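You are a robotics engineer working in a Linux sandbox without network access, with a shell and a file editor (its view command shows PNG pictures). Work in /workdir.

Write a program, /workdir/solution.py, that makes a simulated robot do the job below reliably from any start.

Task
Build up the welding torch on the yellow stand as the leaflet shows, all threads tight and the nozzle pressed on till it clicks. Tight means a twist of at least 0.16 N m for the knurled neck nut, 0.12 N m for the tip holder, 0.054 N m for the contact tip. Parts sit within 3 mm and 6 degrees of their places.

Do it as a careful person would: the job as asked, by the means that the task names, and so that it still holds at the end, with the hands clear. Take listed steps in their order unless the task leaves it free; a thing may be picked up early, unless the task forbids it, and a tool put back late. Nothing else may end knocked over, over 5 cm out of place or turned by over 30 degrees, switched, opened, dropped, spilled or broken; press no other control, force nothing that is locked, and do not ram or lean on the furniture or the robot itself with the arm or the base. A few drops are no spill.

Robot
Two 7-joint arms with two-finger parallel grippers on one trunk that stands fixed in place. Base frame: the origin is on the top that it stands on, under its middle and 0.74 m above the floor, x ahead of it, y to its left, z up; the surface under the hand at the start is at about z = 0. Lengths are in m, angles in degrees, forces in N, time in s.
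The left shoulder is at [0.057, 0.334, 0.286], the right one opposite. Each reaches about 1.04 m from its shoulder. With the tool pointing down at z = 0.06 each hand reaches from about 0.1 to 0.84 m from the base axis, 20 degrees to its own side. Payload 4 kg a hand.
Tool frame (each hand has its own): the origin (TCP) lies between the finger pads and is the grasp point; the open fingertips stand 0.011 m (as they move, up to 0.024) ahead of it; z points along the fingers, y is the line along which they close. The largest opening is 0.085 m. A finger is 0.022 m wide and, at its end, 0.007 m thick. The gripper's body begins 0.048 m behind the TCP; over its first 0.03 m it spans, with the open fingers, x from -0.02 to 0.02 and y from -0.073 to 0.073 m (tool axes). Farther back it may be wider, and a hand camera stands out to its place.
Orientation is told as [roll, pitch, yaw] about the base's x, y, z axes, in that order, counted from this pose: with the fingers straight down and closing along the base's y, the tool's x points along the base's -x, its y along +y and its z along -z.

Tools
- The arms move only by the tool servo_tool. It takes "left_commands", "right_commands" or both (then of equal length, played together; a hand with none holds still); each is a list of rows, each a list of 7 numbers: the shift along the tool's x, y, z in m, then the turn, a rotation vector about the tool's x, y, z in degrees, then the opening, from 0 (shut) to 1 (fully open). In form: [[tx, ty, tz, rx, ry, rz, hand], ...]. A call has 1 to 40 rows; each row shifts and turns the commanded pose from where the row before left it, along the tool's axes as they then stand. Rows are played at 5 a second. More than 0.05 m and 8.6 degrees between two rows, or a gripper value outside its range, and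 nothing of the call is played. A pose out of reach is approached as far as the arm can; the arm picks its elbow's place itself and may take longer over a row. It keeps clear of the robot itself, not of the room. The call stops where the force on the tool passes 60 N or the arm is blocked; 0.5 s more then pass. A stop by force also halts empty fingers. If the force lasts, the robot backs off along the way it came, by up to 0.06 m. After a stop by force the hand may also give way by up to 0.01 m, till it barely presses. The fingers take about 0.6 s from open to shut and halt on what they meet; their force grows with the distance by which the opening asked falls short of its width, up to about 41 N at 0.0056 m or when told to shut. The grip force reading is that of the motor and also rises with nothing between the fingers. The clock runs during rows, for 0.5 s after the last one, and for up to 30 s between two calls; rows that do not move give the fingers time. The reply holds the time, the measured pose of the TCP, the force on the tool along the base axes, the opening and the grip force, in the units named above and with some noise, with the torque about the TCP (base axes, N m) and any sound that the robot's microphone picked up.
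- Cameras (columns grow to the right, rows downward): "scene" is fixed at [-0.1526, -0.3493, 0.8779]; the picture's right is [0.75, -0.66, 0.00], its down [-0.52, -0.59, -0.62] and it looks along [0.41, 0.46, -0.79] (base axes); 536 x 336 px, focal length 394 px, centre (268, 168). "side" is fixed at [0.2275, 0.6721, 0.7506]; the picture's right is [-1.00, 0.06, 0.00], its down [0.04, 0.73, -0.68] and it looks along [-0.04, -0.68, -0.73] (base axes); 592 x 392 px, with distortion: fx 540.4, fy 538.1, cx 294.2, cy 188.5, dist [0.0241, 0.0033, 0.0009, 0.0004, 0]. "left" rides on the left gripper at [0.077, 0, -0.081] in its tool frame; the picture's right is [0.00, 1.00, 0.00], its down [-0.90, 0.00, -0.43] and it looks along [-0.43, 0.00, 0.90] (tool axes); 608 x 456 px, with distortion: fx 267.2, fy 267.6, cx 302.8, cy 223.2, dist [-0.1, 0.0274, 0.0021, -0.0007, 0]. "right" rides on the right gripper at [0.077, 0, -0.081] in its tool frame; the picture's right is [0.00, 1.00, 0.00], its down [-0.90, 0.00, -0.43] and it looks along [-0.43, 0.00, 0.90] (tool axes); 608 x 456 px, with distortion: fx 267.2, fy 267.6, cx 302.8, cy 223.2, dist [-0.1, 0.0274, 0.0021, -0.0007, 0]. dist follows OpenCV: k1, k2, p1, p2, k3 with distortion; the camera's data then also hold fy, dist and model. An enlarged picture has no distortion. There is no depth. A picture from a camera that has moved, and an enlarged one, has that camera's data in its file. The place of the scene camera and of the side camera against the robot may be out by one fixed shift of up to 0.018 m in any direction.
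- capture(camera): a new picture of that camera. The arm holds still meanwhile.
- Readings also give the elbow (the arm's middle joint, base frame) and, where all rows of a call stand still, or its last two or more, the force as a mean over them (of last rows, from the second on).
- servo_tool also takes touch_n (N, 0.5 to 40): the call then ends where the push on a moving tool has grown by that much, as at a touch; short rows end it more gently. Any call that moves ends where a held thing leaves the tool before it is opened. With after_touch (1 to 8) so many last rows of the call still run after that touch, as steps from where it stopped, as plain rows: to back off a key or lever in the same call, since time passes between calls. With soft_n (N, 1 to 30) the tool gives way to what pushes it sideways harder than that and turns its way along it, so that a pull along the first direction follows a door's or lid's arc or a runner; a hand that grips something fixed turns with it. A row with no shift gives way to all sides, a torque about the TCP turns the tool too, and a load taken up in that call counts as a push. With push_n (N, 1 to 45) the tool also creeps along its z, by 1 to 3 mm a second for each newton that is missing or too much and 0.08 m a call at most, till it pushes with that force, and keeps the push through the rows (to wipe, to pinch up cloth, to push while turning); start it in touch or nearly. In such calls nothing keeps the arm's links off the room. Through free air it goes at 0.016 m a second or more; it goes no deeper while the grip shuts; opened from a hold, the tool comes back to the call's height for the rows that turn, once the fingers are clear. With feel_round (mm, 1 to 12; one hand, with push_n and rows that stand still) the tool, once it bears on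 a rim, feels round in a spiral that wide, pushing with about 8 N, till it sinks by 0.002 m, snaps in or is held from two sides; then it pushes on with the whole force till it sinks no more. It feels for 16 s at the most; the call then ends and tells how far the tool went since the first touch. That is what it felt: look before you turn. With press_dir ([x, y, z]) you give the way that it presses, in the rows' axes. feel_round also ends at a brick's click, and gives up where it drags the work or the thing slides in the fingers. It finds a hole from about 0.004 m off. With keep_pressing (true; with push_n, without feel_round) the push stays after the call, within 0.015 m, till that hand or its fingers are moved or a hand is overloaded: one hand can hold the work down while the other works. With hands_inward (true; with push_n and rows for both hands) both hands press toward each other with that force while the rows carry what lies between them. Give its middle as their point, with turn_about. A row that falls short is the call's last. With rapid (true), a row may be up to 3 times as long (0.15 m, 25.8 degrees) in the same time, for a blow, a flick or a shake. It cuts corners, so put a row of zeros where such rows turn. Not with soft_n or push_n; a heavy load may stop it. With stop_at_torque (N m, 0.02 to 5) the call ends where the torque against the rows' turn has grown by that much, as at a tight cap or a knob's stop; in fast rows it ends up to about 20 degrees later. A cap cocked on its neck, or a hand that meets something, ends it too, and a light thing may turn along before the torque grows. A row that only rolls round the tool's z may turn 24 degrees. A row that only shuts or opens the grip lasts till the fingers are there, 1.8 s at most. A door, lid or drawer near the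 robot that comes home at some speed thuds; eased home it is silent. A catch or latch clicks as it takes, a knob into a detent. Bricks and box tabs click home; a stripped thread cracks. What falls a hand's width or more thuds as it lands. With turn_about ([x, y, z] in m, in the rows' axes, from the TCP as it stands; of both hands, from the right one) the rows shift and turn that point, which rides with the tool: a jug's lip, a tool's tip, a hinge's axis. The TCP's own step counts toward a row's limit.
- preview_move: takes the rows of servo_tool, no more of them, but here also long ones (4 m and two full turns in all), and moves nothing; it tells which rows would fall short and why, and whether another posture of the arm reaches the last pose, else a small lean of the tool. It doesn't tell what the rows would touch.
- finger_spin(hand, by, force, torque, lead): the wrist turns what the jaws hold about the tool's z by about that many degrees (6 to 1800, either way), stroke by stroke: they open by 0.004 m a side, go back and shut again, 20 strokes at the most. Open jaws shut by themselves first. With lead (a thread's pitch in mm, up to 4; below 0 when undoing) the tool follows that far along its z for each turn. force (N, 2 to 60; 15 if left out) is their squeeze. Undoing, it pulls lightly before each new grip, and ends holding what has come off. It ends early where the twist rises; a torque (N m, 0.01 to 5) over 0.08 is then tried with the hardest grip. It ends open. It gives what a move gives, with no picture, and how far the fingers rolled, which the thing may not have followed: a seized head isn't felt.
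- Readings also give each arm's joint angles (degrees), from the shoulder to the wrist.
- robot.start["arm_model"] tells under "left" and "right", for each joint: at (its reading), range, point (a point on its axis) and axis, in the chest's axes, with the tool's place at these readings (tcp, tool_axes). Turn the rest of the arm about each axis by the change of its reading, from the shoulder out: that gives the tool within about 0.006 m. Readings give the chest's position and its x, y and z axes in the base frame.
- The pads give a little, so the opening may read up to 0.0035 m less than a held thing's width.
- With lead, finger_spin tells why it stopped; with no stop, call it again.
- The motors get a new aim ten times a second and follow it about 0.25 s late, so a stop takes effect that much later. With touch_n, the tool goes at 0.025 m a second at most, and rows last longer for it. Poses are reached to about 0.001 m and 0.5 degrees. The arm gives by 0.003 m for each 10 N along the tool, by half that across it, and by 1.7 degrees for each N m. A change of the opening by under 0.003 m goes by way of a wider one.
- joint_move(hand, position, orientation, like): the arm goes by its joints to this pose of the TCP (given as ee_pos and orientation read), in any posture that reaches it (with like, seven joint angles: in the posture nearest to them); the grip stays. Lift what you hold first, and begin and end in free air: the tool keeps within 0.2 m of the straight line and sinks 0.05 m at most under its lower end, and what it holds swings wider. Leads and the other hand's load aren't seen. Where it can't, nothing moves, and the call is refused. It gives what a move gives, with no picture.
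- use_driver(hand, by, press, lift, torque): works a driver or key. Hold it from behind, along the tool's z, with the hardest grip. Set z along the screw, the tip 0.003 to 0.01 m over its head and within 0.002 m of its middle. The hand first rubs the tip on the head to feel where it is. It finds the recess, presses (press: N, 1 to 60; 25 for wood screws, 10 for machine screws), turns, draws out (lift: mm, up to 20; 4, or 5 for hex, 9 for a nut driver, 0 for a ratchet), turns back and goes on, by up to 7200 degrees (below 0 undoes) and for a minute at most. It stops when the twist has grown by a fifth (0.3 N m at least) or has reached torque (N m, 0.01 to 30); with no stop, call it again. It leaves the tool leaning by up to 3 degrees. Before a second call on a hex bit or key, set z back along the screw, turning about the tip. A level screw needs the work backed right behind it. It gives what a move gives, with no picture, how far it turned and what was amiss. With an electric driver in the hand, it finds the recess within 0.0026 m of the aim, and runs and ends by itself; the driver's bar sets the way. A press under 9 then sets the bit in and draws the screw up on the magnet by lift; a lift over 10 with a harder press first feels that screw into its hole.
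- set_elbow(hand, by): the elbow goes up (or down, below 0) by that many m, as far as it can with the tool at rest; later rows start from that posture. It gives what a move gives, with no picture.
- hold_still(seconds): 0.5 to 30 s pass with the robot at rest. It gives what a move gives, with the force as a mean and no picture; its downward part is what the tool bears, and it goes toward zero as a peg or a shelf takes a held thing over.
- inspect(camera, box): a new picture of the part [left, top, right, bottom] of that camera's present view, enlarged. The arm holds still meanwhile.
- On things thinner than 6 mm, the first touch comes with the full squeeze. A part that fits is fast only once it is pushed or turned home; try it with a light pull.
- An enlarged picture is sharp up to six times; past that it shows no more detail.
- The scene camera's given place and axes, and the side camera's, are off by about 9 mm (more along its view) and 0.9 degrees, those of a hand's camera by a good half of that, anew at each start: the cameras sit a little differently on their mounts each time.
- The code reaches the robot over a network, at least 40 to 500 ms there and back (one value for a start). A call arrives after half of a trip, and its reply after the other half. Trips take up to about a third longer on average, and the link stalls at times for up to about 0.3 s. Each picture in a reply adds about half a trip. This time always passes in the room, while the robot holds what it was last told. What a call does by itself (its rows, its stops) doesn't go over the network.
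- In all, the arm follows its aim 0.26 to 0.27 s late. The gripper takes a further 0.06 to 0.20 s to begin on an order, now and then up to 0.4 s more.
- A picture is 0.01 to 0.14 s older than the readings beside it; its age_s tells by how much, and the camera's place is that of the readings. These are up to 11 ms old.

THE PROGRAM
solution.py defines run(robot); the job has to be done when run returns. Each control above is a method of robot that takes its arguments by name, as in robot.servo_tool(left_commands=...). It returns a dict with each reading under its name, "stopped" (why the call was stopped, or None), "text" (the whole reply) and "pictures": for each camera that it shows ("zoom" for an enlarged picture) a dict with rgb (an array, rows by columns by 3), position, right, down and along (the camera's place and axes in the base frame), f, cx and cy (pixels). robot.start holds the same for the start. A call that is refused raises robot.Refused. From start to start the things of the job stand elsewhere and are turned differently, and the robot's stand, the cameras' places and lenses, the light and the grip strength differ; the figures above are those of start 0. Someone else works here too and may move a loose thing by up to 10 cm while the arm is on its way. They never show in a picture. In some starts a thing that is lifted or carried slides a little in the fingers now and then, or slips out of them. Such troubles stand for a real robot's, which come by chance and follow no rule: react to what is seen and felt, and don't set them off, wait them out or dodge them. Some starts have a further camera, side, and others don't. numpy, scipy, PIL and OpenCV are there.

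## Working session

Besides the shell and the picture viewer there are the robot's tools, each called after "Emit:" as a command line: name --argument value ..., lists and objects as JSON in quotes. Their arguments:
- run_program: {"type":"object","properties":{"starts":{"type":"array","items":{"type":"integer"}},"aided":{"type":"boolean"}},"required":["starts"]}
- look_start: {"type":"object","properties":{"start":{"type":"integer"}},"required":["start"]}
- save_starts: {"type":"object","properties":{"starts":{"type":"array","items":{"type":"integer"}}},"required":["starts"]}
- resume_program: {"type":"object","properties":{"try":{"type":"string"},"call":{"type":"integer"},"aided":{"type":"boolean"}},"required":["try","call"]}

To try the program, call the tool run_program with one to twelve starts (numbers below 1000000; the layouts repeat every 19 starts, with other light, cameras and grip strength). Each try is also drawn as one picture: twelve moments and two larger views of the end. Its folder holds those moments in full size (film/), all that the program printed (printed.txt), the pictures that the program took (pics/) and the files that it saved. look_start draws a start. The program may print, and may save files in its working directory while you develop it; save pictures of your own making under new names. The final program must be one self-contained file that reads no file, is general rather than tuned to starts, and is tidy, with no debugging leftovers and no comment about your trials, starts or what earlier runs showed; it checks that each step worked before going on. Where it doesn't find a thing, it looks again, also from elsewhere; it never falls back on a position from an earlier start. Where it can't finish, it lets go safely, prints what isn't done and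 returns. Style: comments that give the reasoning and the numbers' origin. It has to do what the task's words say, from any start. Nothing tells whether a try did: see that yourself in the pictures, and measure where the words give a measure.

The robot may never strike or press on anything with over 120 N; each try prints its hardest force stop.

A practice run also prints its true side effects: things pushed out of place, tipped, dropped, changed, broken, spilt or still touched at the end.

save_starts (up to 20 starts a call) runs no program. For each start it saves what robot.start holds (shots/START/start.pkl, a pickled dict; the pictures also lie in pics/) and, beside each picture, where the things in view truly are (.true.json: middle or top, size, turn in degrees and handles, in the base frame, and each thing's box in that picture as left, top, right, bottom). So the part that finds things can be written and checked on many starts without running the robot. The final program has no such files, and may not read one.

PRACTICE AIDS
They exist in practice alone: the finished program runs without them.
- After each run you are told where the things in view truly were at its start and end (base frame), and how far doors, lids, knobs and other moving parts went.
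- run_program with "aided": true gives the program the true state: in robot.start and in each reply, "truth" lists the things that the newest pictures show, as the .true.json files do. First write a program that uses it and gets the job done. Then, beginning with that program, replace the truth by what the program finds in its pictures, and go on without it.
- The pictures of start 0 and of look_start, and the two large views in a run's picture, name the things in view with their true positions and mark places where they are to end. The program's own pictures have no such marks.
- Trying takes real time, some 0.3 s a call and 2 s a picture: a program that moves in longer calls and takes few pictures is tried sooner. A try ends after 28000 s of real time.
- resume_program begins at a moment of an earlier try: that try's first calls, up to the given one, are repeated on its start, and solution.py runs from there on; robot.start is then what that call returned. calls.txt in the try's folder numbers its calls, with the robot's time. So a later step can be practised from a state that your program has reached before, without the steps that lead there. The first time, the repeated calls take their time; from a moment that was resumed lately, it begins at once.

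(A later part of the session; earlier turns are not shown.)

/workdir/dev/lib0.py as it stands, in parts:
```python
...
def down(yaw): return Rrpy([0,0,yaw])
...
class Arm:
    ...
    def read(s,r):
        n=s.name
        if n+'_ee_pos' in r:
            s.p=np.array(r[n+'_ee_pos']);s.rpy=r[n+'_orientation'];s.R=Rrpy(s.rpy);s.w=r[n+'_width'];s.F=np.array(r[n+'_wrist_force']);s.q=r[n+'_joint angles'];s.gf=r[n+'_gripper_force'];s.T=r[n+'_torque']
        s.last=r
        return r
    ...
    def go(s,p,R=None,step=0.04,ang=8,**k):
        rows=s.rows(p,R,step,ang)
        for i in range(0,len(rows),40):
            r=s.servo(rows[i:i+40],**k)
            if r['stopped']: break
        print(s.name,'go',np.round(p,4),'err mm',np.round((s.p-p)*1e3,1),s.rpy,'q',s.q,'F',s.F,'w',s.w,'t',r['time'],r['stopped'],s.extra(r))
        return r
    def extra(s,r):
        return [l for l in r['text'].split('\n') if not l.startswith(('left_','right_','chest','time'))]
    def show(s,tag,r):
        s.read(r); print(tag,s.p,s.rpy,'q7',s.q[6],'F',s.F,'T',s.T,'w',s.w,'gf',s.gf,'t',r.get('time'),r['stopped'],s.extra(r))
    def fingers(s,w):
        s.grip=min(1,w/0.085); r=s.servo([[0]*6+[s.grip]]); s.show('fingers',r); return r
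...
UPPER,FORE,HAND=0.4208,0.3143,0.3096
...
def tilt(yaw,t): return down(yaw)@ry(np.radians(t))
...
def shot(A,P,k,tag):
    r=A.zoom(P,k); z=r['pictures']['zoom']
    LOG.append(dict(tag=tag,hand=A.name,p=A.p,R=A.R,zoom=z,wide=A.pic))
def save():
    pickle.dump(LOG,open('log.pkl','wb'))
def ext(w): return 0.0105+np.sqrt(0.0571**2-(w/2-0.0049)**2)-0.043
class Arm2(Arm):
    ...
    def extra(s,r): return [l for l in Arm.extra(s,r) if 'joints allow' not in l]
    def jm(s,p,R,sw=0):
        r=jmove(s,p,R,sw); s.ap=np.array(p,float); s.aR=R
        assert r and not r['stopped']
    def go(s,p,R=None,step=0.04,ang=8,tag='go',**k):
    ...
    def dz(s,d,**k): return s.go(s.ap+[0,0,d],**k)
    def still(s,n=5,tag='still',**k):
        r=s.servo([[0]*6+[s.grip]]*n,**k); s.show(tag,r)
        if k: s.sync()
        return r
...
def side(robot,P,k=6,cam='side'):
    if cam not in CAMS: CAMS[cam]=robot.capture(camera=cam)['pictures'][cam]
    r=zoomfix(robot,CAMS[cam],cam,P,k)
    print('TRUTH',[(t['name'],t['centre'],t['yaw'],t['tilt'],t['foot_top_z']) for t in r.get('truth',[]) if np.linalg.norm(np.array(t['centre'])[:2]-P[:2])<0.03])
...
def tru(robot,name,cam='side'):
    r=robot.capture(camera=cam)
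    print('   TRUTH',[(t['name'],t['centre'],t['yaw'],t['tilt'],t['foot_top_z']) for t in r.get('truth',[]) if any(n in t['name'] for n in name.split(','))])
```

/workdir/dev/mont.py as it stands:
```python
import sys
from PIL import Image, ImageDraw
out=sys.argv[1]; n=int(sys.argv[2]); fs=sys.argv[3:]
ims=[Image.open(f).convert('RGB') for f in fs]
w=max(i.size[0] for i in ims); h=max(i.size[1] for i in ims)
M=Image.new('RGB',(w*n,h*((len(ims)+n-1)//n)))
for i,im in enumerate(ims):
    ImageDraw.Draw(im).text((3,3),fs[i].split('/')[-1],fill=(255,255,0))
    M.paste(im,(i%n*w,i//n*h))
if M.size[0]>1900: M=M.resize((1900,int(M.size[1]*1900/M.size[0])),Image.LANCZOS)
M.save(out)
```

```bash
cd /workdir; cat >> dev/lib0.py <<'E'
def swivel(A):
    s=1 if A.name=='right' else -1
    Sh=np.array([0.06,-s*0.33,0.2858]); W=A.p-HAND*A.R[:,2]-Sh; W/=np.linalg.norm(W); E=np.array(A.last[A.name+'_elbow'])-Sh
    u=Z-W*W[2];u/=np.linalg.norm(u); return round(np.degrees(np.arctan2(E@np.cross(W,u),E@u)))
def _show(s,tag,r):
    s.read(r); print(tag,s.p,s.rpy,'F',s.F,'T',s.T,'w',s.w,'gf',s.gf,'sw',swivel(s),'q7',s.q[6],'t',r.get('time'),[x[:150] for x in s.extra(r)])
Arm.show=_show
def pick(A,P,yaw,w,tipz,name,k=6):
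    P=np.array(P); h=tipz+ext(w)
    A.go([P[0],P[1],0.3],down(yaw)); A.fingers(w+0.02); A.go(P+Z*(h+0.05)); shot(A,P+Z*0.01,k,name); A.go(P+Z*h,step=0.01); A.fingers(0); off=A.p-P; shot(A,P+Z*0.01,k/2,name+' held'); A.dz(0.3-A.p[2]); return off
E
cat > dev/t7.py <<'E'
def run(robot):
    B=Arm2(robot,'left'); A=Arm2(robot,'right')
    B.fingers(0.055); B.go(B.p-B.R[:,2]*[1,1,0]*0.08); B.dz(0.2)
    B.jm([0.4,0.0,0.35],tilt(-100,-38))
    B.still(10)
    for i in range(3): B.dz(0.002,step=0.0002)
    for i in range(2): B.dz(0.02,step=0.002)
    B.show('elbow',robot.set_elbow(hand='left',by=0.3))
    B.show('elbow',robot.set_elbow(hand='left',by=0.3))
    for i in range(2): B.dz(-0.02,step=0.002)
    B.jm([0.35,0.25,0.45],down(180))
    A.jm([0.4,-0.3,0.3],down(200))
    off=pick(A,[0.282,-0.1366,0],200,0.021,0.004,'insulator')
    A.go(S+off+Z*0.27);A.go(S+off+Z*0.197); shot(A,S+Z*0.195,3,'ins over'); tru(robot,'ins')
    A.go(S+off+Z*0.16,step=0.003,touch_n=3); shot(A,S+Z*0.185,3,'ins on'); tru(robot,'ins')
    A.fingers(0.04);A.dz(0.06); shot(A,S+Z*0.185,5,'ins done'); side(robot,S+Z*0.18);A.dz(0.05)
    off=pick(A,[0.612,0.046,0],180,0.012,0.014,'holder')
    A.go(S+off+Z*0.27);A.go(S+off+Z*0.197); shot(A,S+Z*0.195,3,'holder over'); tru(robot,'holder')
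    A.go(S+off+Z*0.18,step=0.002,touch_n=2); shot(A,S+Z*0.195,3,'holder on'); side(robot,S+Z*0.19)
    save()
    for i in range(4):
        r=robot.finger_spin(hand='right',by=360,force=15,torque=0.2,lead=1.25); A.show('spin',r); print(A.extra(r)); tru(robot,'holder')
    side(robot,S+Z*0.19)
E
cat dev/lib0.py dev/t7.py > solution.py
```

```text
(no output)
```

Emit:
resume_program --try "008_start2" --call 154 --aided true

```text
start 2: the program ran to its end; ended at 540 s after 70 calls; force stops 0; side effects: none; picture: runs/009_start2/film.png
truly, at the start (base frame, m): torch neck middle [0.689, -0.104, 0.065], turned 7.0 degrees; insulator middle [0.282, -0.137, 0.007], turned -116.0 degrees; gas diffuser middle [0.224, -0.041, 0.007], turned 152.0 degrees; knurled neck nut middle [0.202, -0.266, 0.01], turned -85.0 degrees; tip holder middle [0.612, 0.046, 0.014], turned 160.0 degrees; contact tip middle [0.445, -0.145, 0.026], turned -161.0 degrees; gas nozzle middle [0.287, -0.074, 0.034], turned -143.0 degrees; leaflet middle [0.506, 0.246, 0.133], turned -11.0 degrees; nylon block middle [0.659, -0.108, 0.012], turned 7.0 degrees
truly, at the end (base frame, m): torch neck middle [0.44, -0.11, 0.138], turned -2.0 degrees; insulator middle [0.44, -0.11, 0.179], turned -118.0 degrees; gas diffuser middle [0.224, -0.041, 0.007], turned 152.0 degrees; knurled neck nut middle [0.44, -0.11, 0.098], turned -126.0 degrees; tip holder middle [0.44, -0.11, 0.2], turned 168.0 degrees; contact tip middle [0.445, -0.145, 0.026], turned -161.0 degrees; gas nozzle middle [0.287, -0.074, 0.034], turned -143.0 degrees; nylon block middle [0.659, -0.108, 0.012], turned 7.0 degrees; leaflet middle [0.506, 0.246, 0.133], turned -11.0 degrees
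right hand out of reach, approached as far as the arm can: row 7 (row 7: joint 4 at its end (1 is at the shoulder); short by 0.011 m and 0.0 degrees)']
go err [ 1.1  2.3 -1.7] [ 0.4415 -0.1083  0.3085] [-0.3, -0.2, -179.4] F [ 0.1  0.4 -0.1] T [0.0, 0.01, 0.01] w 0.012 gf 32.0 sw 1 q7 -28.7 t 408.6 []
go err [ 1.6  1.5 -1. ] [ 0.442  -0.1091  0.2362] [-0.2, 0.1, -179.4] F [ 0.1  0.6 -0.1] T [-0.01, 0.03, 0.0] w 0.012 gf 32.1 sw 1 q7 -28.8 t 409.8 []
   TRUTH [('tip holder', [0.441, -0.109, 0.21], 160.0, 0, [0.196, 0.224])]
go err [ 1.3  1.2 11. ] [ 0.4417 -0.1094  0.2312] [-0.1, 0.2, -179.4] F [0.7 0.1 0.1] T [-0.01, 0.01, 0.0] w 0.012 gf 31.5 sw 1 q7 -28.9 t 413.2 ["stopped in row 5 (right hand): the force on the tool changed by as much as was asked; the commanded pose now lies on the row's line, as far along as t"]
TRUTH [('torch neck', [0.44, -0.11, 0.138], 0.0, 0, [0.083, 0.193]), ('insulator', [0.44, -0.109, 0.179], -115.0, 0, [0.172, 0.186]), ('knurled neck nut', [0.44, -0.11, 0.098], -126.0, 0, [0.088, 0.107]), ('tip holder', [0.441, -0.109, 0.205], 160.0, 0, [0.191, 0.219])]
spin [ 0.4398 -0.109   0.2299] [-0.1, 0.0, 0.8] F [ 0.5  0.5 -0.7] T [0.02, -0.01, 0.01] w 0.0186 gf 0.0 sw -38 q7 -175.6 t 438.7 ['fingers rolled: 360.0', 'strokes: 3']
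['fingers rolled: 360.0', 'strokes: 3']
   TRUTH [('tip holder', [0.44, -0.11, 0.204], 162.0, 0, [0.19, 0.218])]
spin [ 0.4396 -0.1083  0.2285] [-0.2, -0.1, 1.0] F [-0.1  0.2  0.5] T [0.0, 0.03, -0.02] w 0.0186 gf 0.1 sw -39 q7 -175.4 t 472.1 ['fingers rolled: 360.0', 'strokes: 3']
['fingers rolled: 360.0', 'strokes: 3']
   TRUTH [('tip holder', [0.44, -0.11, 0.202], 165.0, 0, [0.188, 0.216])]
spin [ 0.4394 -0.1084  0.2274] [-0.2, -0.2, 0.8] F [ 0.6 -0.4  0.6] T [0.0, 0.01, -0.02] w 0.0186 gf 0.1 sw -39 q7 -175.6 t 505.8 ['fingers rolled: 360.0', 'strokes: 3']
['fingers rolled: 360.0', 'strokes: 3']
   TRUTH [('tip holder', [0.44, -0.11, 0.201], 166.0, 0, [0.187, 0.215])]
spin [ 0.4391 -0.108   0.2261] [-0.1, -0.4, 1.2] F [-0.7 -0.1  0. ] T [0.01, 0.0, -0.01] w 0.0191 gf 0.0 sw -38 q7 -175.3 t 539.1 ['fingers rolled: 360.0', 'strokes: 3']
['fingers rolled: 360.0', 'strokes: 3']
   TRUTH [('tip holder', [0.44, -0.11, 0.2], 168.0, 0, [0.186, 0.214])]
TRUTH [('torch neck', [0.44, -0.11, 0.138], -2.0, 0, [0.083, 0.193]), ('insulator', [0.44, -0.11, 0.179], -118.0, 0, [0.172, 0.186]), ('knurled neck nut', [0.44, -0.11, 0.098], -126.0, 0, [0.088, 0.107]), ('tip holder', [0.44, -0.11, 0.2], 168.0, 0, [0.186, 0.214])]
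```

```bash
cd /workdir; cat runs/009*/printed.txt | cut -c1-330 | head -n -9; tail -3 runs/009*/calls.txt; python3 dev/mont.py dev/m.png 4 runs/009*/pics/*zoom.png
```

```text
fingers [ 0.4353 -0.103   0.1139] [-0.8, -37.6, -54.5] F [-0.2 -0.7  0.2] T [0.04, -0.02, -0.01] w 0.0551 gf 0.0 sw -40 q7 -89.5 t 317.6 []
go err [-0.6 -1.8  0.6] [ 0.4073 -0.0644  0.1145] [-0.3, -37.8, -56.1] F [ 0.5  0.1 -0.1] T [0.01, 0.05, -0.02] w 0.0551 gf 0.1 sw -41 q7 -96.2 t 319.1 []
go err [-2.4 -1.3  0.9] [ 0.4055 -0.0639  0.3148] [-0.4, -37.7, -56.0] F [ 0.7 -1.  -0.9] T [0.04, -0.01, -0.01] w 0.0551 gf 0.1 sw -43 q7 -41.3 t 321.3 []
left jm [0.4  0.   0.35] err [-0.1  0.3  0.4] [-0.   0.   0.3] like [ 21.  14.   0.  95. -40.  69. -87.] q [20.4, 13.8, -0.3, 94.8, -40.4, 68.7, -86.7] t 327.9 None []
still [4.000e-01 1.000e-04 3.502e-01] [-0.1, -38.0, -99.8] F [ 0.5  0.1 -0.6] T [-0.01, 0.01, 0.01] w 0.0551 gf 0.1 sw -2 q7 -86.7 t 330.8 []
go err [-0.1  0.1 -0.8] [3.999e-01 1.000e-04 3.512e-01] [-0.1, -38.0, -99.8] F [ 0.1 -0.3 -0.6] T [0.02, 0.02, -0.01] w 0.0551 gf 0.1 sw -2 q7 -86.8 t 333.9 []
go err [ 0.   0.4 -0.9] [0.4    0.0004 0.3531] [0.0, -38.0, -99.8] F [0.2 0.1 0.6] T [-0.02, 0.0, 0.01] w 0.0551 gf 0.1 sw -1 q7 -87.0 t 337.0 []
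go err [-0.1  0.1 -2. ] [3.999e-01 1.000e-04 3.540e-01] [-0.1, -38.0, -99.8] F [-0.2 -0.5 -0.2] T [0.0, 0.03, 0.01] w 0.0551 gf 0.0 sw -1 q7 -87.1 t 340.0 []
go err [ 0.2 -0.5 -1.6] [ 0.4002 -0.0005  0.3744] [0.0, -38.0, -99.8] F [-0.6  0.1  0.5] T [0.01, -0.01, 0.01] w 0.0551 gf 0.2 sw -1 q7 -89.6 t 343.1 []
go err [-0.9 -0.9 -2.2] [ 0.3991 -0.0009  0.3938] [0.0, -38.0, -99.8] F [0.1 0.1 0.5] T [0.02, -0.01, -0.01] w 0.0551 gf 0.0 sw -1 q7 -91.9 t 346.2 []
elbow [ 0.3992 -0.0009  0.3936] [-0.1, -38.0, -99.8] F [-0.4 -0.6  0.7] T [0.01, 0.01, 0.02] w 0.0551 gf 0.1 sw -1 q7 -91.9 t 347.4 ['left hand out of reach, approached as far as the arm can: row 1']
elbow [ 0.3992 -0.0009  0.3937] [-0.1, -38.0, -99.8] F [ 0.  -0.2 -0.1] T [-0.03, 0.01, -0.04] w 0.0551 gf 0.1 sw -1 q7 -91.9 t 348.6 ['left hand out of reach, approached as far as the arm can: row 1']
go err [ 0.1 -0.6 -2.2] [ 0.4001 -0.0006  0.3738] [-0.1, -38.0, -99.7] F [ 0.2  0.7 -0.3] T [0.0, 0.03, 0.0] w 0.0551 gf 0.0 sw -1 q7 -89.6 t 351.6 []
go err [-0.1 -0.7 -2.2] [ 0.3999 -0.0007  0.3538] [-0.1, -38.0, -99.7] F [0.6 0.3 0.5] T [0.01, 0.01, 0.04] w 0.0551 gf 0.0 sw -1 q7 -87.3 t 354.7 []
left jm [0.35 0.25 0.45] err [-0.1  0.1 -0.2] [-0.2 -0.   0.2] like [ 15.  -1.   0.  81.   0. 100. -15.] q [13.8, -1.3, -1.1, 81.6, -0.2, 99.6, -15.2] t 359.4 None []
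right jm [ 0.4 -0.3  0.3] err [ 0.   0.8 -0.1] [-0.1 -0.   0. ] like [  5.   6.   0. 102.  -0.  72.  15.] q [0.7, 5.8, -4.8, 101.8, 0.6, 72.3, 14.3] t 362.0 None []
go err [-1.2 -0.8  0.2] [ 0.2808 -0.1374  0.3002] [0.1, 0.1, -160.1] F [-0.2 -0.6 -0.4] T [0.0, 0.0, 0.03] w 0.0122 gf 0.0 sw 1 q7 -20.8 t 364.3 []
fingers [ 0.2812 -0.1377  0.3002] [0.0, 0.1, -160.1] F [ 0.  -0.6 -0.4] T [-0.01, 0.01, 0.0] w 0.0405 gf 0.0 sw 1 q7 -20.7 t 365.8 []
go err [-1.  -0.3  0.3] [ 0.281  -0.1369  0.0786] [0.1, -0.1, -160.1] F [ 0.4 -0.7 -0.7] T [0.0, -0.03, 0.02] w 0.0405 gf 0.0 sw 7 q7 -34.0 t 367.9 []
go err [0.  0.4 0.5] [ 0.282  -0.1362  0.0288] [0.0, 0.0, -160.1] F [0.7 0.3 0.5] T [-0.01, 0.01, 0.02] w 0.0405 gf 0.1 sw 5 q7 -37.4 t 370.9 []
fingers [ 0.2819 -0.1362  0.029 ] [0.1, 0.0, -160.1] F [-0.5 -0.8  0.5] T [-0.01, 0.03, 0.02] w 0.0203 gf 31.5 sw 5 q7 -37.5 t 372.3 []
go err [-0.4 -1.2 -0.5] [ 0.2816 -0.1378  0.2988] [0.0, 0.0, -160.1] F [ 0.  -0.2 -1.1] T [0.02, 0.03, -0.01] w 0.0203 gf 31.6 sw 1 q7 -20.7 t 375.6 []
go err [ 0.5 -1.3  0.1] [ 0.4401 -0.1107  0.2991] [0.1, 0.1, -160.1] F [-0.3  0.9 -0.5] T [0.02, 0.0, -0.01] w 0.0203 gf 31.7 sw 7 q7 -14.5 t 377.4 []
go err [-0.8 -0.5 -0.4] [ 0.4388 -0.1099  0.2256] [0.1, 0.1, -160.1] F [-0.1 -0.2 -1.2] T [-0.01, 0.0, -0.02] w 0.0203 gf 31.3 sw 7 q7 -15.7 t 378.6 []
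   TRUTH [('insulator', [0.439, -0.11, 0.205], -115.0, 0, [0.198, 0.212])]
go err [ 0.  -0.6 10.3] [ 0.4396 -0.11    0.1993] [0.1, 0.0, -160.1] F [ 0.4 -0.5  0.6] T [-0.04, -0.01, -0.02] w 0.0203 gf 31.6 sw 7 q7 -16.2 t 383.6 ["stopped in row 12 (right hand): the force on the tool changed by as much as was asked; the commanded pose now lies on the row's line, as far along as "]
   TRUTH [('insulator', [0.44, -0.11, 0.179], -115.0, 0, [0.172, 0.186])]
fingers [ 0.4395 -0.11    0.1993] [0.1, 0.0, -160.1] F [ 0.   0.9 -0.4] T [-0.03, -0.01, 0.01] w 0.0403 gf 0.1 sw 7 q7 -16.2 t 386.4 []
go err [-0.8  1.   0.1] [ 0.4388 -0.109   0.2594] [0.0, 0.1, -160.1] F [ 0.3 -0.5 -0.2] T [-0.01, 0.01, 0.02] w 0.0403 gf 0.0 sw 7 q7 -15.2 t 387.8 []
TRUTH [('torch neck', [0.44, -0.11, 0.138], 0.0, 0, [0.083, 0.193]), ('insulator', [0.44, -0.11, 0.179], -115.0, 0, [0.172, 0.186]), ('knurled neck nut', [0.44, -0.11, 0.098], -126.0, 0, [0.088, 0.107])]
go err [-0.1 -0.5 -0.2] [ 0.4395 -0.1105  0.3091] [0.0, 0.1, -160.1] F [-0.1  0.4 -0.2] T [0.02, -0.01, 0.02] w 0.0403 gf 0.1 sw 6 q7 -14.4 t 391.2 []
go err [-5.9 -4.7 -0.7] [0.6061 0.0413 0.2993] [-0.3, -0.1, -179.3] F [-0.1  0.2  0.5] T [0.0, 0.02, 0.05] w 0.0403 gf 0.1 sw 41 q7 -33.6 t 393.9 ['right hand out of reach, approached as far as the arm can: row 6 (row 6: joint 4 at its end (1 is at the shoulder); short by 0.008 m and 1.0 degrees)']
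fingers [0.6061 0.041  0.2997] [-0.3, -0.1, -179.3] F [ 0.2 -0.1 -0.7] T [-0.03, -0.03, -0.03] w 0.0324 gf 0.1 sw 20 q7 -33.6 t 395.2 []
go err [0.8 0.1 2.3] [0.6128 0.0461 0.0909] [-0.3, -0.1, -179.4] F [-0.5  0.7  1.8] T [0.01, 0.0, 0.01] w 0.0324 gf 0.0 sw 5 q7 -34.3 t 397.6 []
go err [ 0.8 -1.   1.3] [0.6128 0.045  0.0399] [-0.3, -0.2, -179.4] F [-0.2 -0.6 -0.2] T [0.0, 0.0, 0.03] w 0.0324 gf 0.1 sw 4 q7 -34.2 t 400.5 []
fingers [0.6127 0.0452 0.0402] [-0.3, -0.1, -179.4] F [0.3 0.2 0.7] T [-0.01, 0.0, -0.02] w 0.012 gf 31.7 sw 4 q7 -34.3 t 402.0 []
go err [-1.5 -1.3 -9.8] [0.6105 0.0447 0.2886] [-0.4, -0.1, -179.3] F [ 0.4  0.3 -0.3] T [-0.05, -0.01, -0.04] w 0.012 gf 31.8 sw 53 q7 -33.5 t 405.6 ['right hand out of reach, approached as far as the arm can: row 7 (row 7: joint 4 at its end (1 is at the shoulder); short by 0.011 m and 0.0 degrees)']
go err [ 1.1  2.3 -1.7] [ 0.4415 -0.1083  0.3085] [-0.3, -0.2, -179.4] F [ 0.1  0.4 -0.1] T [0.0, 0.01, 0.01] w 0.012 gf 32.0 sw 1 q7 -28.7 t 408.6 []
go err [ 1.6  1.5 -1. ] [ 0.442  -0.1091  0.2362] [-0.2, 0.1, -179.4] F [ 0.1  0.6 -0.1] T [-0.01, 0.03, 0.0] w 0.012 gf 32.1 sw 1 q7 -28.8 t 409.8 []
   TRUTH [('tip holder', [0.441, -0.109, 0.21], 160.0, 0, [0.196, 0.224])]
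go err [ 1.3  1.2 11. ] [ 0.4417 -0.1094  0.2312] [-0.1, 0.2, -179.4] F [0.7 0.1 0.1] T [-0.01, 0.01, 0.0] w 0.012 gf 31.5 sw 1 q7 -28.9 t 413.2 ["stopped in row 5 (right hand): the force on the tool changed by as much as was asked; the commanded pose now lies on the row's line, as far along as t"]
TRUTH [('torch neck', [0.44, -0.11, 0.138], 0.0, 0, [0.083, 0.193]), ('insulator', [0.44, -0.109, 0.179], -115.0, 0, [0.172, 0.186]), ('knurled neck nut', [0.44, -0.11, 0.098], -126.0, 0, [0.088, 0.107]), ('tip holder', [0.441, -0.109, 0.205], 160.0, 0, [0.191, 0.219])]
spin [ 0.4398 -0.109   0.2299] [-0.1, 0.0, 0.8] F [ 0.5  0.5 -0.7] T [0.02, -0.01, 0.01] w 0.0186 gf 0.0 sw -38 q7 -175.6 t 438.7 ['fingers rolled: 360.0', 'strokes: 3']
['fingers rolled: 360.0', 'strokes: 3']
   TRUTH [('tip holder', [0.44, -0.11, 0.204], 162.0, 0, [0.19, 0.218])]
spin [ 0.4396 -0.1083  0.2285] [-0.2, -0.1, 1.0] F [-0.1  0.2  0.5] T [0.0, 0.03, -0.02] w 0.0186 gf 0.1 sw -39 q7 -175.4 t 472.1 ['fingers rolled: 360.0', 'strokes: 3']
222 539.1 s finger_spin
223 539.5 s capture
224 540.1 s inspect
```

View /workdir/dev/m.png

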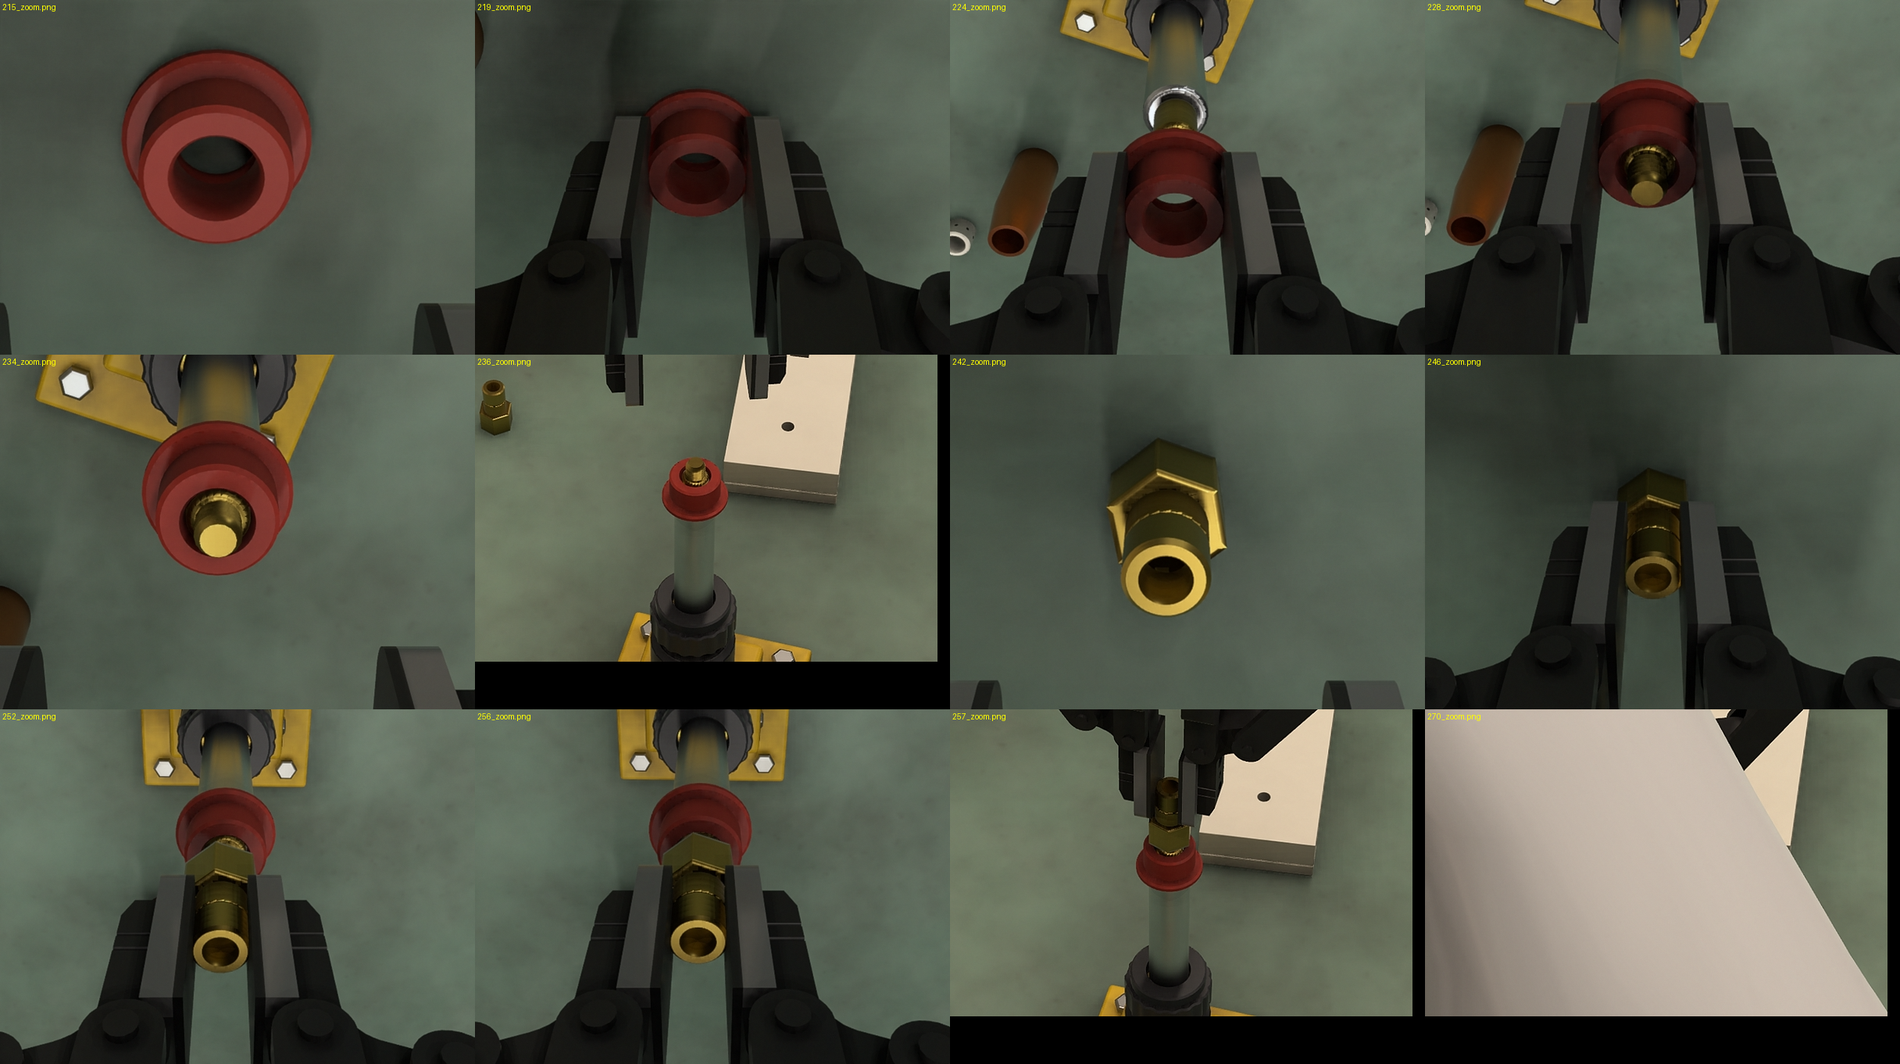

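```bash
cd /workdir; ls; ls dev dev/src runs; cat dev/lib0.py; cat dev/t7.py
```

```text
dev
pics
runs
shots
solution.py
start0
dev:
k0.py
lib0.py
m.png
m2.png
m_scene.png
m_side.png
meas.py
meas2.py
meas3.py
mk.sh
mont.py
sol.py
src
stand2.pkl
stand2b.pkl
t1.py
t2.py
t3.py
t4.py
t5.py
t6.py
t7.py
tr.py
u.py

dev/src:
00_head.py
10_geom.py
30_view.py

runs:
002_start10
003_start2
004_start2
005_start2
006_start2
007_start2
008_start2
009_start2
import numpy as np, time, pickle, cv2
from scipy.spatial.transform import Rotation as Rot
R0=np.diag([-1.,1.,-1.])
def Rrpy(rpy): return Rot.from_euler('xyz',rpy,degrees=True).as_matrix()@R0
def down(yaw): return Rrpy([0,0,yaw])
def proj(pic,P):
    P=np.atleast_2d(P)-pic['position']
    x=P@pic['right']; y=P@pic['down']; z=P@pic['along']
    x=x/z;y=y/z
    if 'dist' in pic:
        k1,k2,p1,p2,k3=pic['dist']; r2=x*x+y*y; k=1+k1*r2+k2*r2*r2+k3*r2**3
        x,y=x*k+2*p1*x*y+p2*(r2+2*x*x), y*k+p1*(r2+2*y*y)+2*p2*x*y
    return np.c_[pic['f']*x+pic['cx'],pic.get('fy',pic['f'])*y+pic['cy']]
class Arm:
    def __init__(s,robot,name):
        s.robot=robot;s.name=name;s.read(robot.start if name+'_ee_pos' in robot.start else robot.hold_still(seconds=0.5));s.grip=1.0 if s.gf<1 else 0.0
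        if s.gf<1: s.grip=min(1,s.w/0.085)
        s.pic=None
    def read(s,r):
        n=s.name
        if n+'_ee_pos' in r:
            s.p=np.array(r[n+'_ee_pos']);s.rpy=r[n+'_orientation'];s.R=Rrpy(s.rpy);s.w=r[n+'_width'];s.F=np.array(r[n+'_wrist_force']);s.q=r[n+'_joint angles'];s.gf=r[n+'_gripper_force'];s.T=r[n+'_torque']
        s.last=r
        return r
    def servo(s,rows,**k):
        return s.read(s.robot.servo_tool(**{s.name+'_commands':[[float(v) for v in r] for r in rows]},**k))
    def rows(s,p,R=None,step=0.04,ang=8,p0=None,Ra=None):
        p0=s.p if p0 is None else p0; Ra=s.R if Ra is None else Ra
        R=Ra if R is None else R
        d=np.array(p)-p0; rv=Rot.from_matrix(Ra.T@R).as_rotvec()
        n=max(1,int(np.ceil(max(np.linalg.norm(d)/step,np.degrees(np.linalg.norm(rv))/ang))))
        out=[]
        for i in range(n):
            Ri=Ra@Rot.from_rotvec(rv*i/n).as_matrix()
            out.append([*(Ri.T@d/n),*np.degrees(rv/n),s.grip])
        return out
    def go(s,p,R=None,step=0.04,ang=8,**k):
        rows=s.rows(p,R,step,ang)
        for i in range(0,len(rows),40):
            r=s.servo(rows[i:i+40],**k)
            if r['stopped']: break
        print(s.name,'go',np.round(p,4),'err mm',np.round((s.p-p)*1e3,1),s.rpy,'q',s.q,'F',s.F,'w',s.w,'t',r['time'],r['stopped'],s.extra(r))
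        return r
    def extra(s,r):
        return [l for l in r['text'].split('\n') if not l.startswith(('left_','right_','chest','time'))]
    def show(s,tag,r):
        s.read(r); print(tag,s.p,s.rpy,'q7',s.q[6],'F',s.F,'T',s.T,'w',s.w,'gf',s.gf,'t',r.get('time'),r['stopped'],s.extra(r))
    def fingers(s,w):
        s.grip=min(1,w/0.085); r=s.servo([[0]*6+[s.grip]]); s.show('fingers',r); return r
    def cap(s):
        r=s.robot.capture(camera=s.name); s.pic=r['pictures'][s.name]; return r
    def zoom(s,P,k=6):
        s.cap()
        u,v=proj(s.pic,P)[0]; w,h=608/k/2,456/k/2
        u=np.clip(u,w,608-w);v=np.clip(v,h,456-h)
        r=s.robot.inspect(camera=s.name,box=[int(u-w),int(v-h),int(u+w),int(v+h)])
        return r
def zoomfix(robot,pic,cam,P,k=6):
    H,W=pic['rgb'].shape[:2]
    u,v=proj(pic,P)[0]; w,h=W/k/2,H/k/2
    u=np.clip(u,w,W-w);v=np.clip(v,h,H-h)
    return robot.inspect(camera=cam,box=[int(u-w),int(v-h),int(u+w),int(v+h)])
UPPER,FORE,HAND=0.4208,0.3143,0.3096
def rz(a): c,s=np.cos(a),np.sin(a); return np.array([[c,-s,0],[s,c,0],[0,0,1.]])
def ry(a): c,s=np.cos(a),np.sin(a); return np.array([[c,0,s],[0,1.,0],[-s,0,c]])
def ik(name,p,R,sw=0):
    s=1 if name=='right' else -1
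    S=np.array([0.06,-s*0.33,0.2858]); W=p-HAND*R[:,2]-S; d=np.linalg.norm(W)
    if not 0.245<d<0.734: return None
    q4=np.arccos((d*d-UPPER**2-FORE**2)/(2*UPPER*FORE))
    az=np.arctan2(W[1],W[0]); q2=np.arctan2(np.hypot(W[0],W[1]),W[2])-np.arctan2(FORE*np.sin(q4),UPPER+FORE*np.cos(q4))
    U=Rot.from_rotvec(W/d*np.radians(sw)).as_matrix()@rz(az)@ry(q2)
    if sw: a,b,c=Rot.from_matrix(U).as_euler('ZYZ')
    else: a,b,c=az,q2,0
    e=Rot.from_matrix((U@ry(q4)).T@R@np.diag([-1.,-1,1])).as_euler('ZYZ')
    return np.degrees([s*a,b,-s*c,q4,-s*e[0],e[1],-s*e[2]])
def jmove(A,p,R,sw=0):
    p=np.array(p,float);q=ik(A.name,p,R,sw)
    rpy=Rot.from_matrix(R@R0).as_euler('xyz',degrees=True)
    try:
        r=A.robot.joint_move(hand=A.name,position=p.tolist(),orientation=rpy.tolist(),like=q.tolist())
    except A.robot.Refused as e:
        print('refused',e); return None
    A.read(r); print(A.name,'jm',p.round(4),'err',((A.p-p)*1e3).round(1),np.degrees(Rot.from_matrix(A.R@R.T).as_rotvec()).round(1),'like',q.round(0),'q',A.q,'t',r['time'],r['stopped'],[x for x in A.extra(r) if 'allow' not in x])
    return r
def tilt(yaw,t): return down(yaw)@ry(np.radians(t))
CAMP=np.array([0.077,0,-0.081]); CAMA=np.array([-0.431,0,0.902])
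def viewpose(P,R,d): return np.array(P)-R@(CAMP+d*CAMA)
LOG=[]
def shot(A,P,k,tag):
    r=A.zoom(P,k); z=r['pictures']['zoom']
    LOG.append(dict(tag=tag,hand=A.name,p=A.p,R=A.R,zoom=z,wide=A.pic))
def save():
    pickle.dump(LOG,open('log.pkl','wb'))
def ext(w): return 0.0105+np.sqrt(0.0571**2-(w/2-0.0049)**2)-0.043
class Arm2(Arm):
    def __init__(s,robot,name):
        super().__init__(robot,name); s.sync()
    def sync(s): s.ap=s.p.copy(); s.aR=s.R.copy()
    def extra(s,r): return [l for l in Arm.extra(s,r) if 'joints allow' not in l]
    def jm(s,p,R,sw=0):
        r=jmove(s,p,R,sw); s.ap=np.array(p,float); s.aR=R
        assert r and not r['stopped']
    def go(s,p,R=None,step=0.04,ang=8,tag='go',**k):
        R=s.aR if R is None else R; p=np.array(p,float)
        rows=s.rows(p,R,step,ang,s.ap,s.aR)
        for i in range(0,len(rows),40):
            r=s.servo(rows[i:i+40],**k)
            if r['stopped']: break
        s.ap=p;s.aR=R
        s.show(f'{tag} err {np.round((s.p-p)*1e3,1)}',r)
        if r['stopped'] or np.linalg.norm(s.p-p)>0.004: s.sync()
        return r
    def dz(s,d,**k): return s.go(s.ap+[0,0,d],**k)
    def still(s,n=5,tag='still',**k):
        r=s.servo([[0]*6+[s.grip]]*n,**k); s.show(tag,r)
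        if k: s.sync()
        return r
S=np.array([0.43903,-0.1095,0.0]); Z=np.array([0,0,1.])
def side(robot,P,k=6,cam='side'):
    if cam not in CAMS: CAMS[cam]=robot.capture(camera=cam)['pictures'][cam]
    r=zoomfix(robot,CAMS[cam],cam,P,k)
    print('TRUTH',[(t['name'],t['centre'],t['yaw'],t['tilt'],t['foot_top_z']) for t in r.get('truth',[]) if np.linalg.norm(np.array(t['centre'])[:2]-P[:2])<0.03])
CAMS={}
def arc(B,deg,c,dz=0,step=8,**k):
    n=int(np.ceil(abs(deg)/step)); ax=B.aR.T@Z
    rows=[[*(ax*dz/n),*(ax*deg/n),B.grip]]*n
    r=B.servo(rows,turn_about=(B.aR.T@(c-B.ap)).tolist(),**k); B.show(f'arc {deg}',r)
    Q=rz(np.radians(deg)); B.ap=c+Q@(B.ap-c)+Z*dz; B.aR=Q@B.aR
    if r['stopped']: B.sync()
    return r
def _show(s,tag,r):
    s.read(r); print(tag,s.p,s.rpy,'F',s.F,'T',s.T,'w',s.w,'gf',s.gf,'t',r.get('time'),[x[:200] for x in s.extra(r)])
Arm.show=_show
S=np.array([0.4397,-0.1098,0.0])
def tz(B,n=6):
    r=B.servo([[0]*6+[B.grip]]*n); t=np.array(B.T)+np.cross(B.p-S,B.F); return round(t[2],3)
def tru(robot,name,cam='side'):
    r=robot.capture(camera=cam)
    print('   TRUTH',[(t['name'],t['centre'],t['yaw'],t['tilt'],t['foot_top_z']) for t in r.get('truth',[]) if any(n in t['name'] for n in name.split(','))])
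def swivel(A):
    s=1 if A.name=='right' else -1
    Sh=np.array([0.06,-s*0.33,0.2858]); W=A.p-HAND*A.R[:,2]-Sh; W/=np.linalg.norm(W); E=np.array(A.last[A.name+'_elbow'])-Sh
    u=Z-W*W[2];u/=np.linalg.norm(u); return round(np.degrees(np.arctan2(E@np.cross(W,u),E@u)))
def _show(s,tag,r):
    s.read(r); print(tag,s.p,s.rpy,'F',s.F,'T',s.T,'w',s.w,'gf',s.gf,'sw',swivel(s),'q7',s.q[6],'t',r.get('time'),[x[:150] for x in s.extra(r)])
Arm.show=_show
def pick(A,P,yaw,w,tipz,name,k=6):
    P=np.array(P); h=tipz+ext(w)
    A.go([P[0],P[1],0.3],down(yaw)); A.fingers(w+0.02); A.go(P+Z*(h+0.05)); shot(A,P+Z*0.01,k,name); A.go(P+Z*h,step=0.01); A.fingers(0); off=A.p-P; shot(A,P+Z*0.01,k/2,name+' held'); A.dz(0.3-A.p[2]); return off
def run(robot):
    B=Arm2(robot,'left'); A=Arm2(robot,'right')
    B.fingers(0.055); B.go(B.p-B.R[:,2]*[1,1,0]*0.08); B.dz(0.2)
    B.jm([0.4,0.0,0.35],tilt(-100,-38))
    B.still(10)
    for i in range(3): B.dz(0.002,step=0.0002)
    for i in range(2): B.dz(0.02,step=0.002)
    B.show('elbow',robot.set_elbow(hand='left',by=0.3))
    B.show('elbow',robot.set_elbow(hand='left',by=0.3))
    for i in range(2): B.dz(-0.02,step=0.002)
    B.jm([0.35,0.25,0.45],down(180))
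    A.jm([0.4,-0.3,0.3],down(200))
    off=pick(A,[0.282,-0.1366,0],200,0.021,0.004,'insulator')
    A.go(S+off+Z*0.27);A.go(S+off+Z*0.197); shot(A,S+Z*0.195,3,'ins over'); tru(robot,'ins')
    A.go(S+off+Z*0.16,step=0.003,touch_n=3); shot(A,S+Z*0.185,3,'ins on'); tru(robot,'ins')
    A.fingers(0.04);A.dz(0.06); shot(A,S+Z*0.185,5,'ins done'); side(robot,S+Z*0.18);A.dz(0.05)
    off=pick(A,[0.612,0.046,0],180,0.012,0.014,'holder')
    A.go(S+off+Z*0.27);A.go(S+off+Z*0.197); shot(A,S+Z*0.195,3,'holder over'); tru(robot,'holder')
    A.go(S+off+Z*0.18,step=0.002,touch_n=2); shot(A,S+Z*0.195,3,'holder on'); side(robot,S+Z*0.19)
    save()
    for i in range(4):
        r=robot.finger_spin(hand='right',by=360,force=15,torque=0.2,lead=1.25); A.show('spin',r); print(A.extra(r)); tru(robot,'holder')
    side(robot,S+Z*0.19)
```

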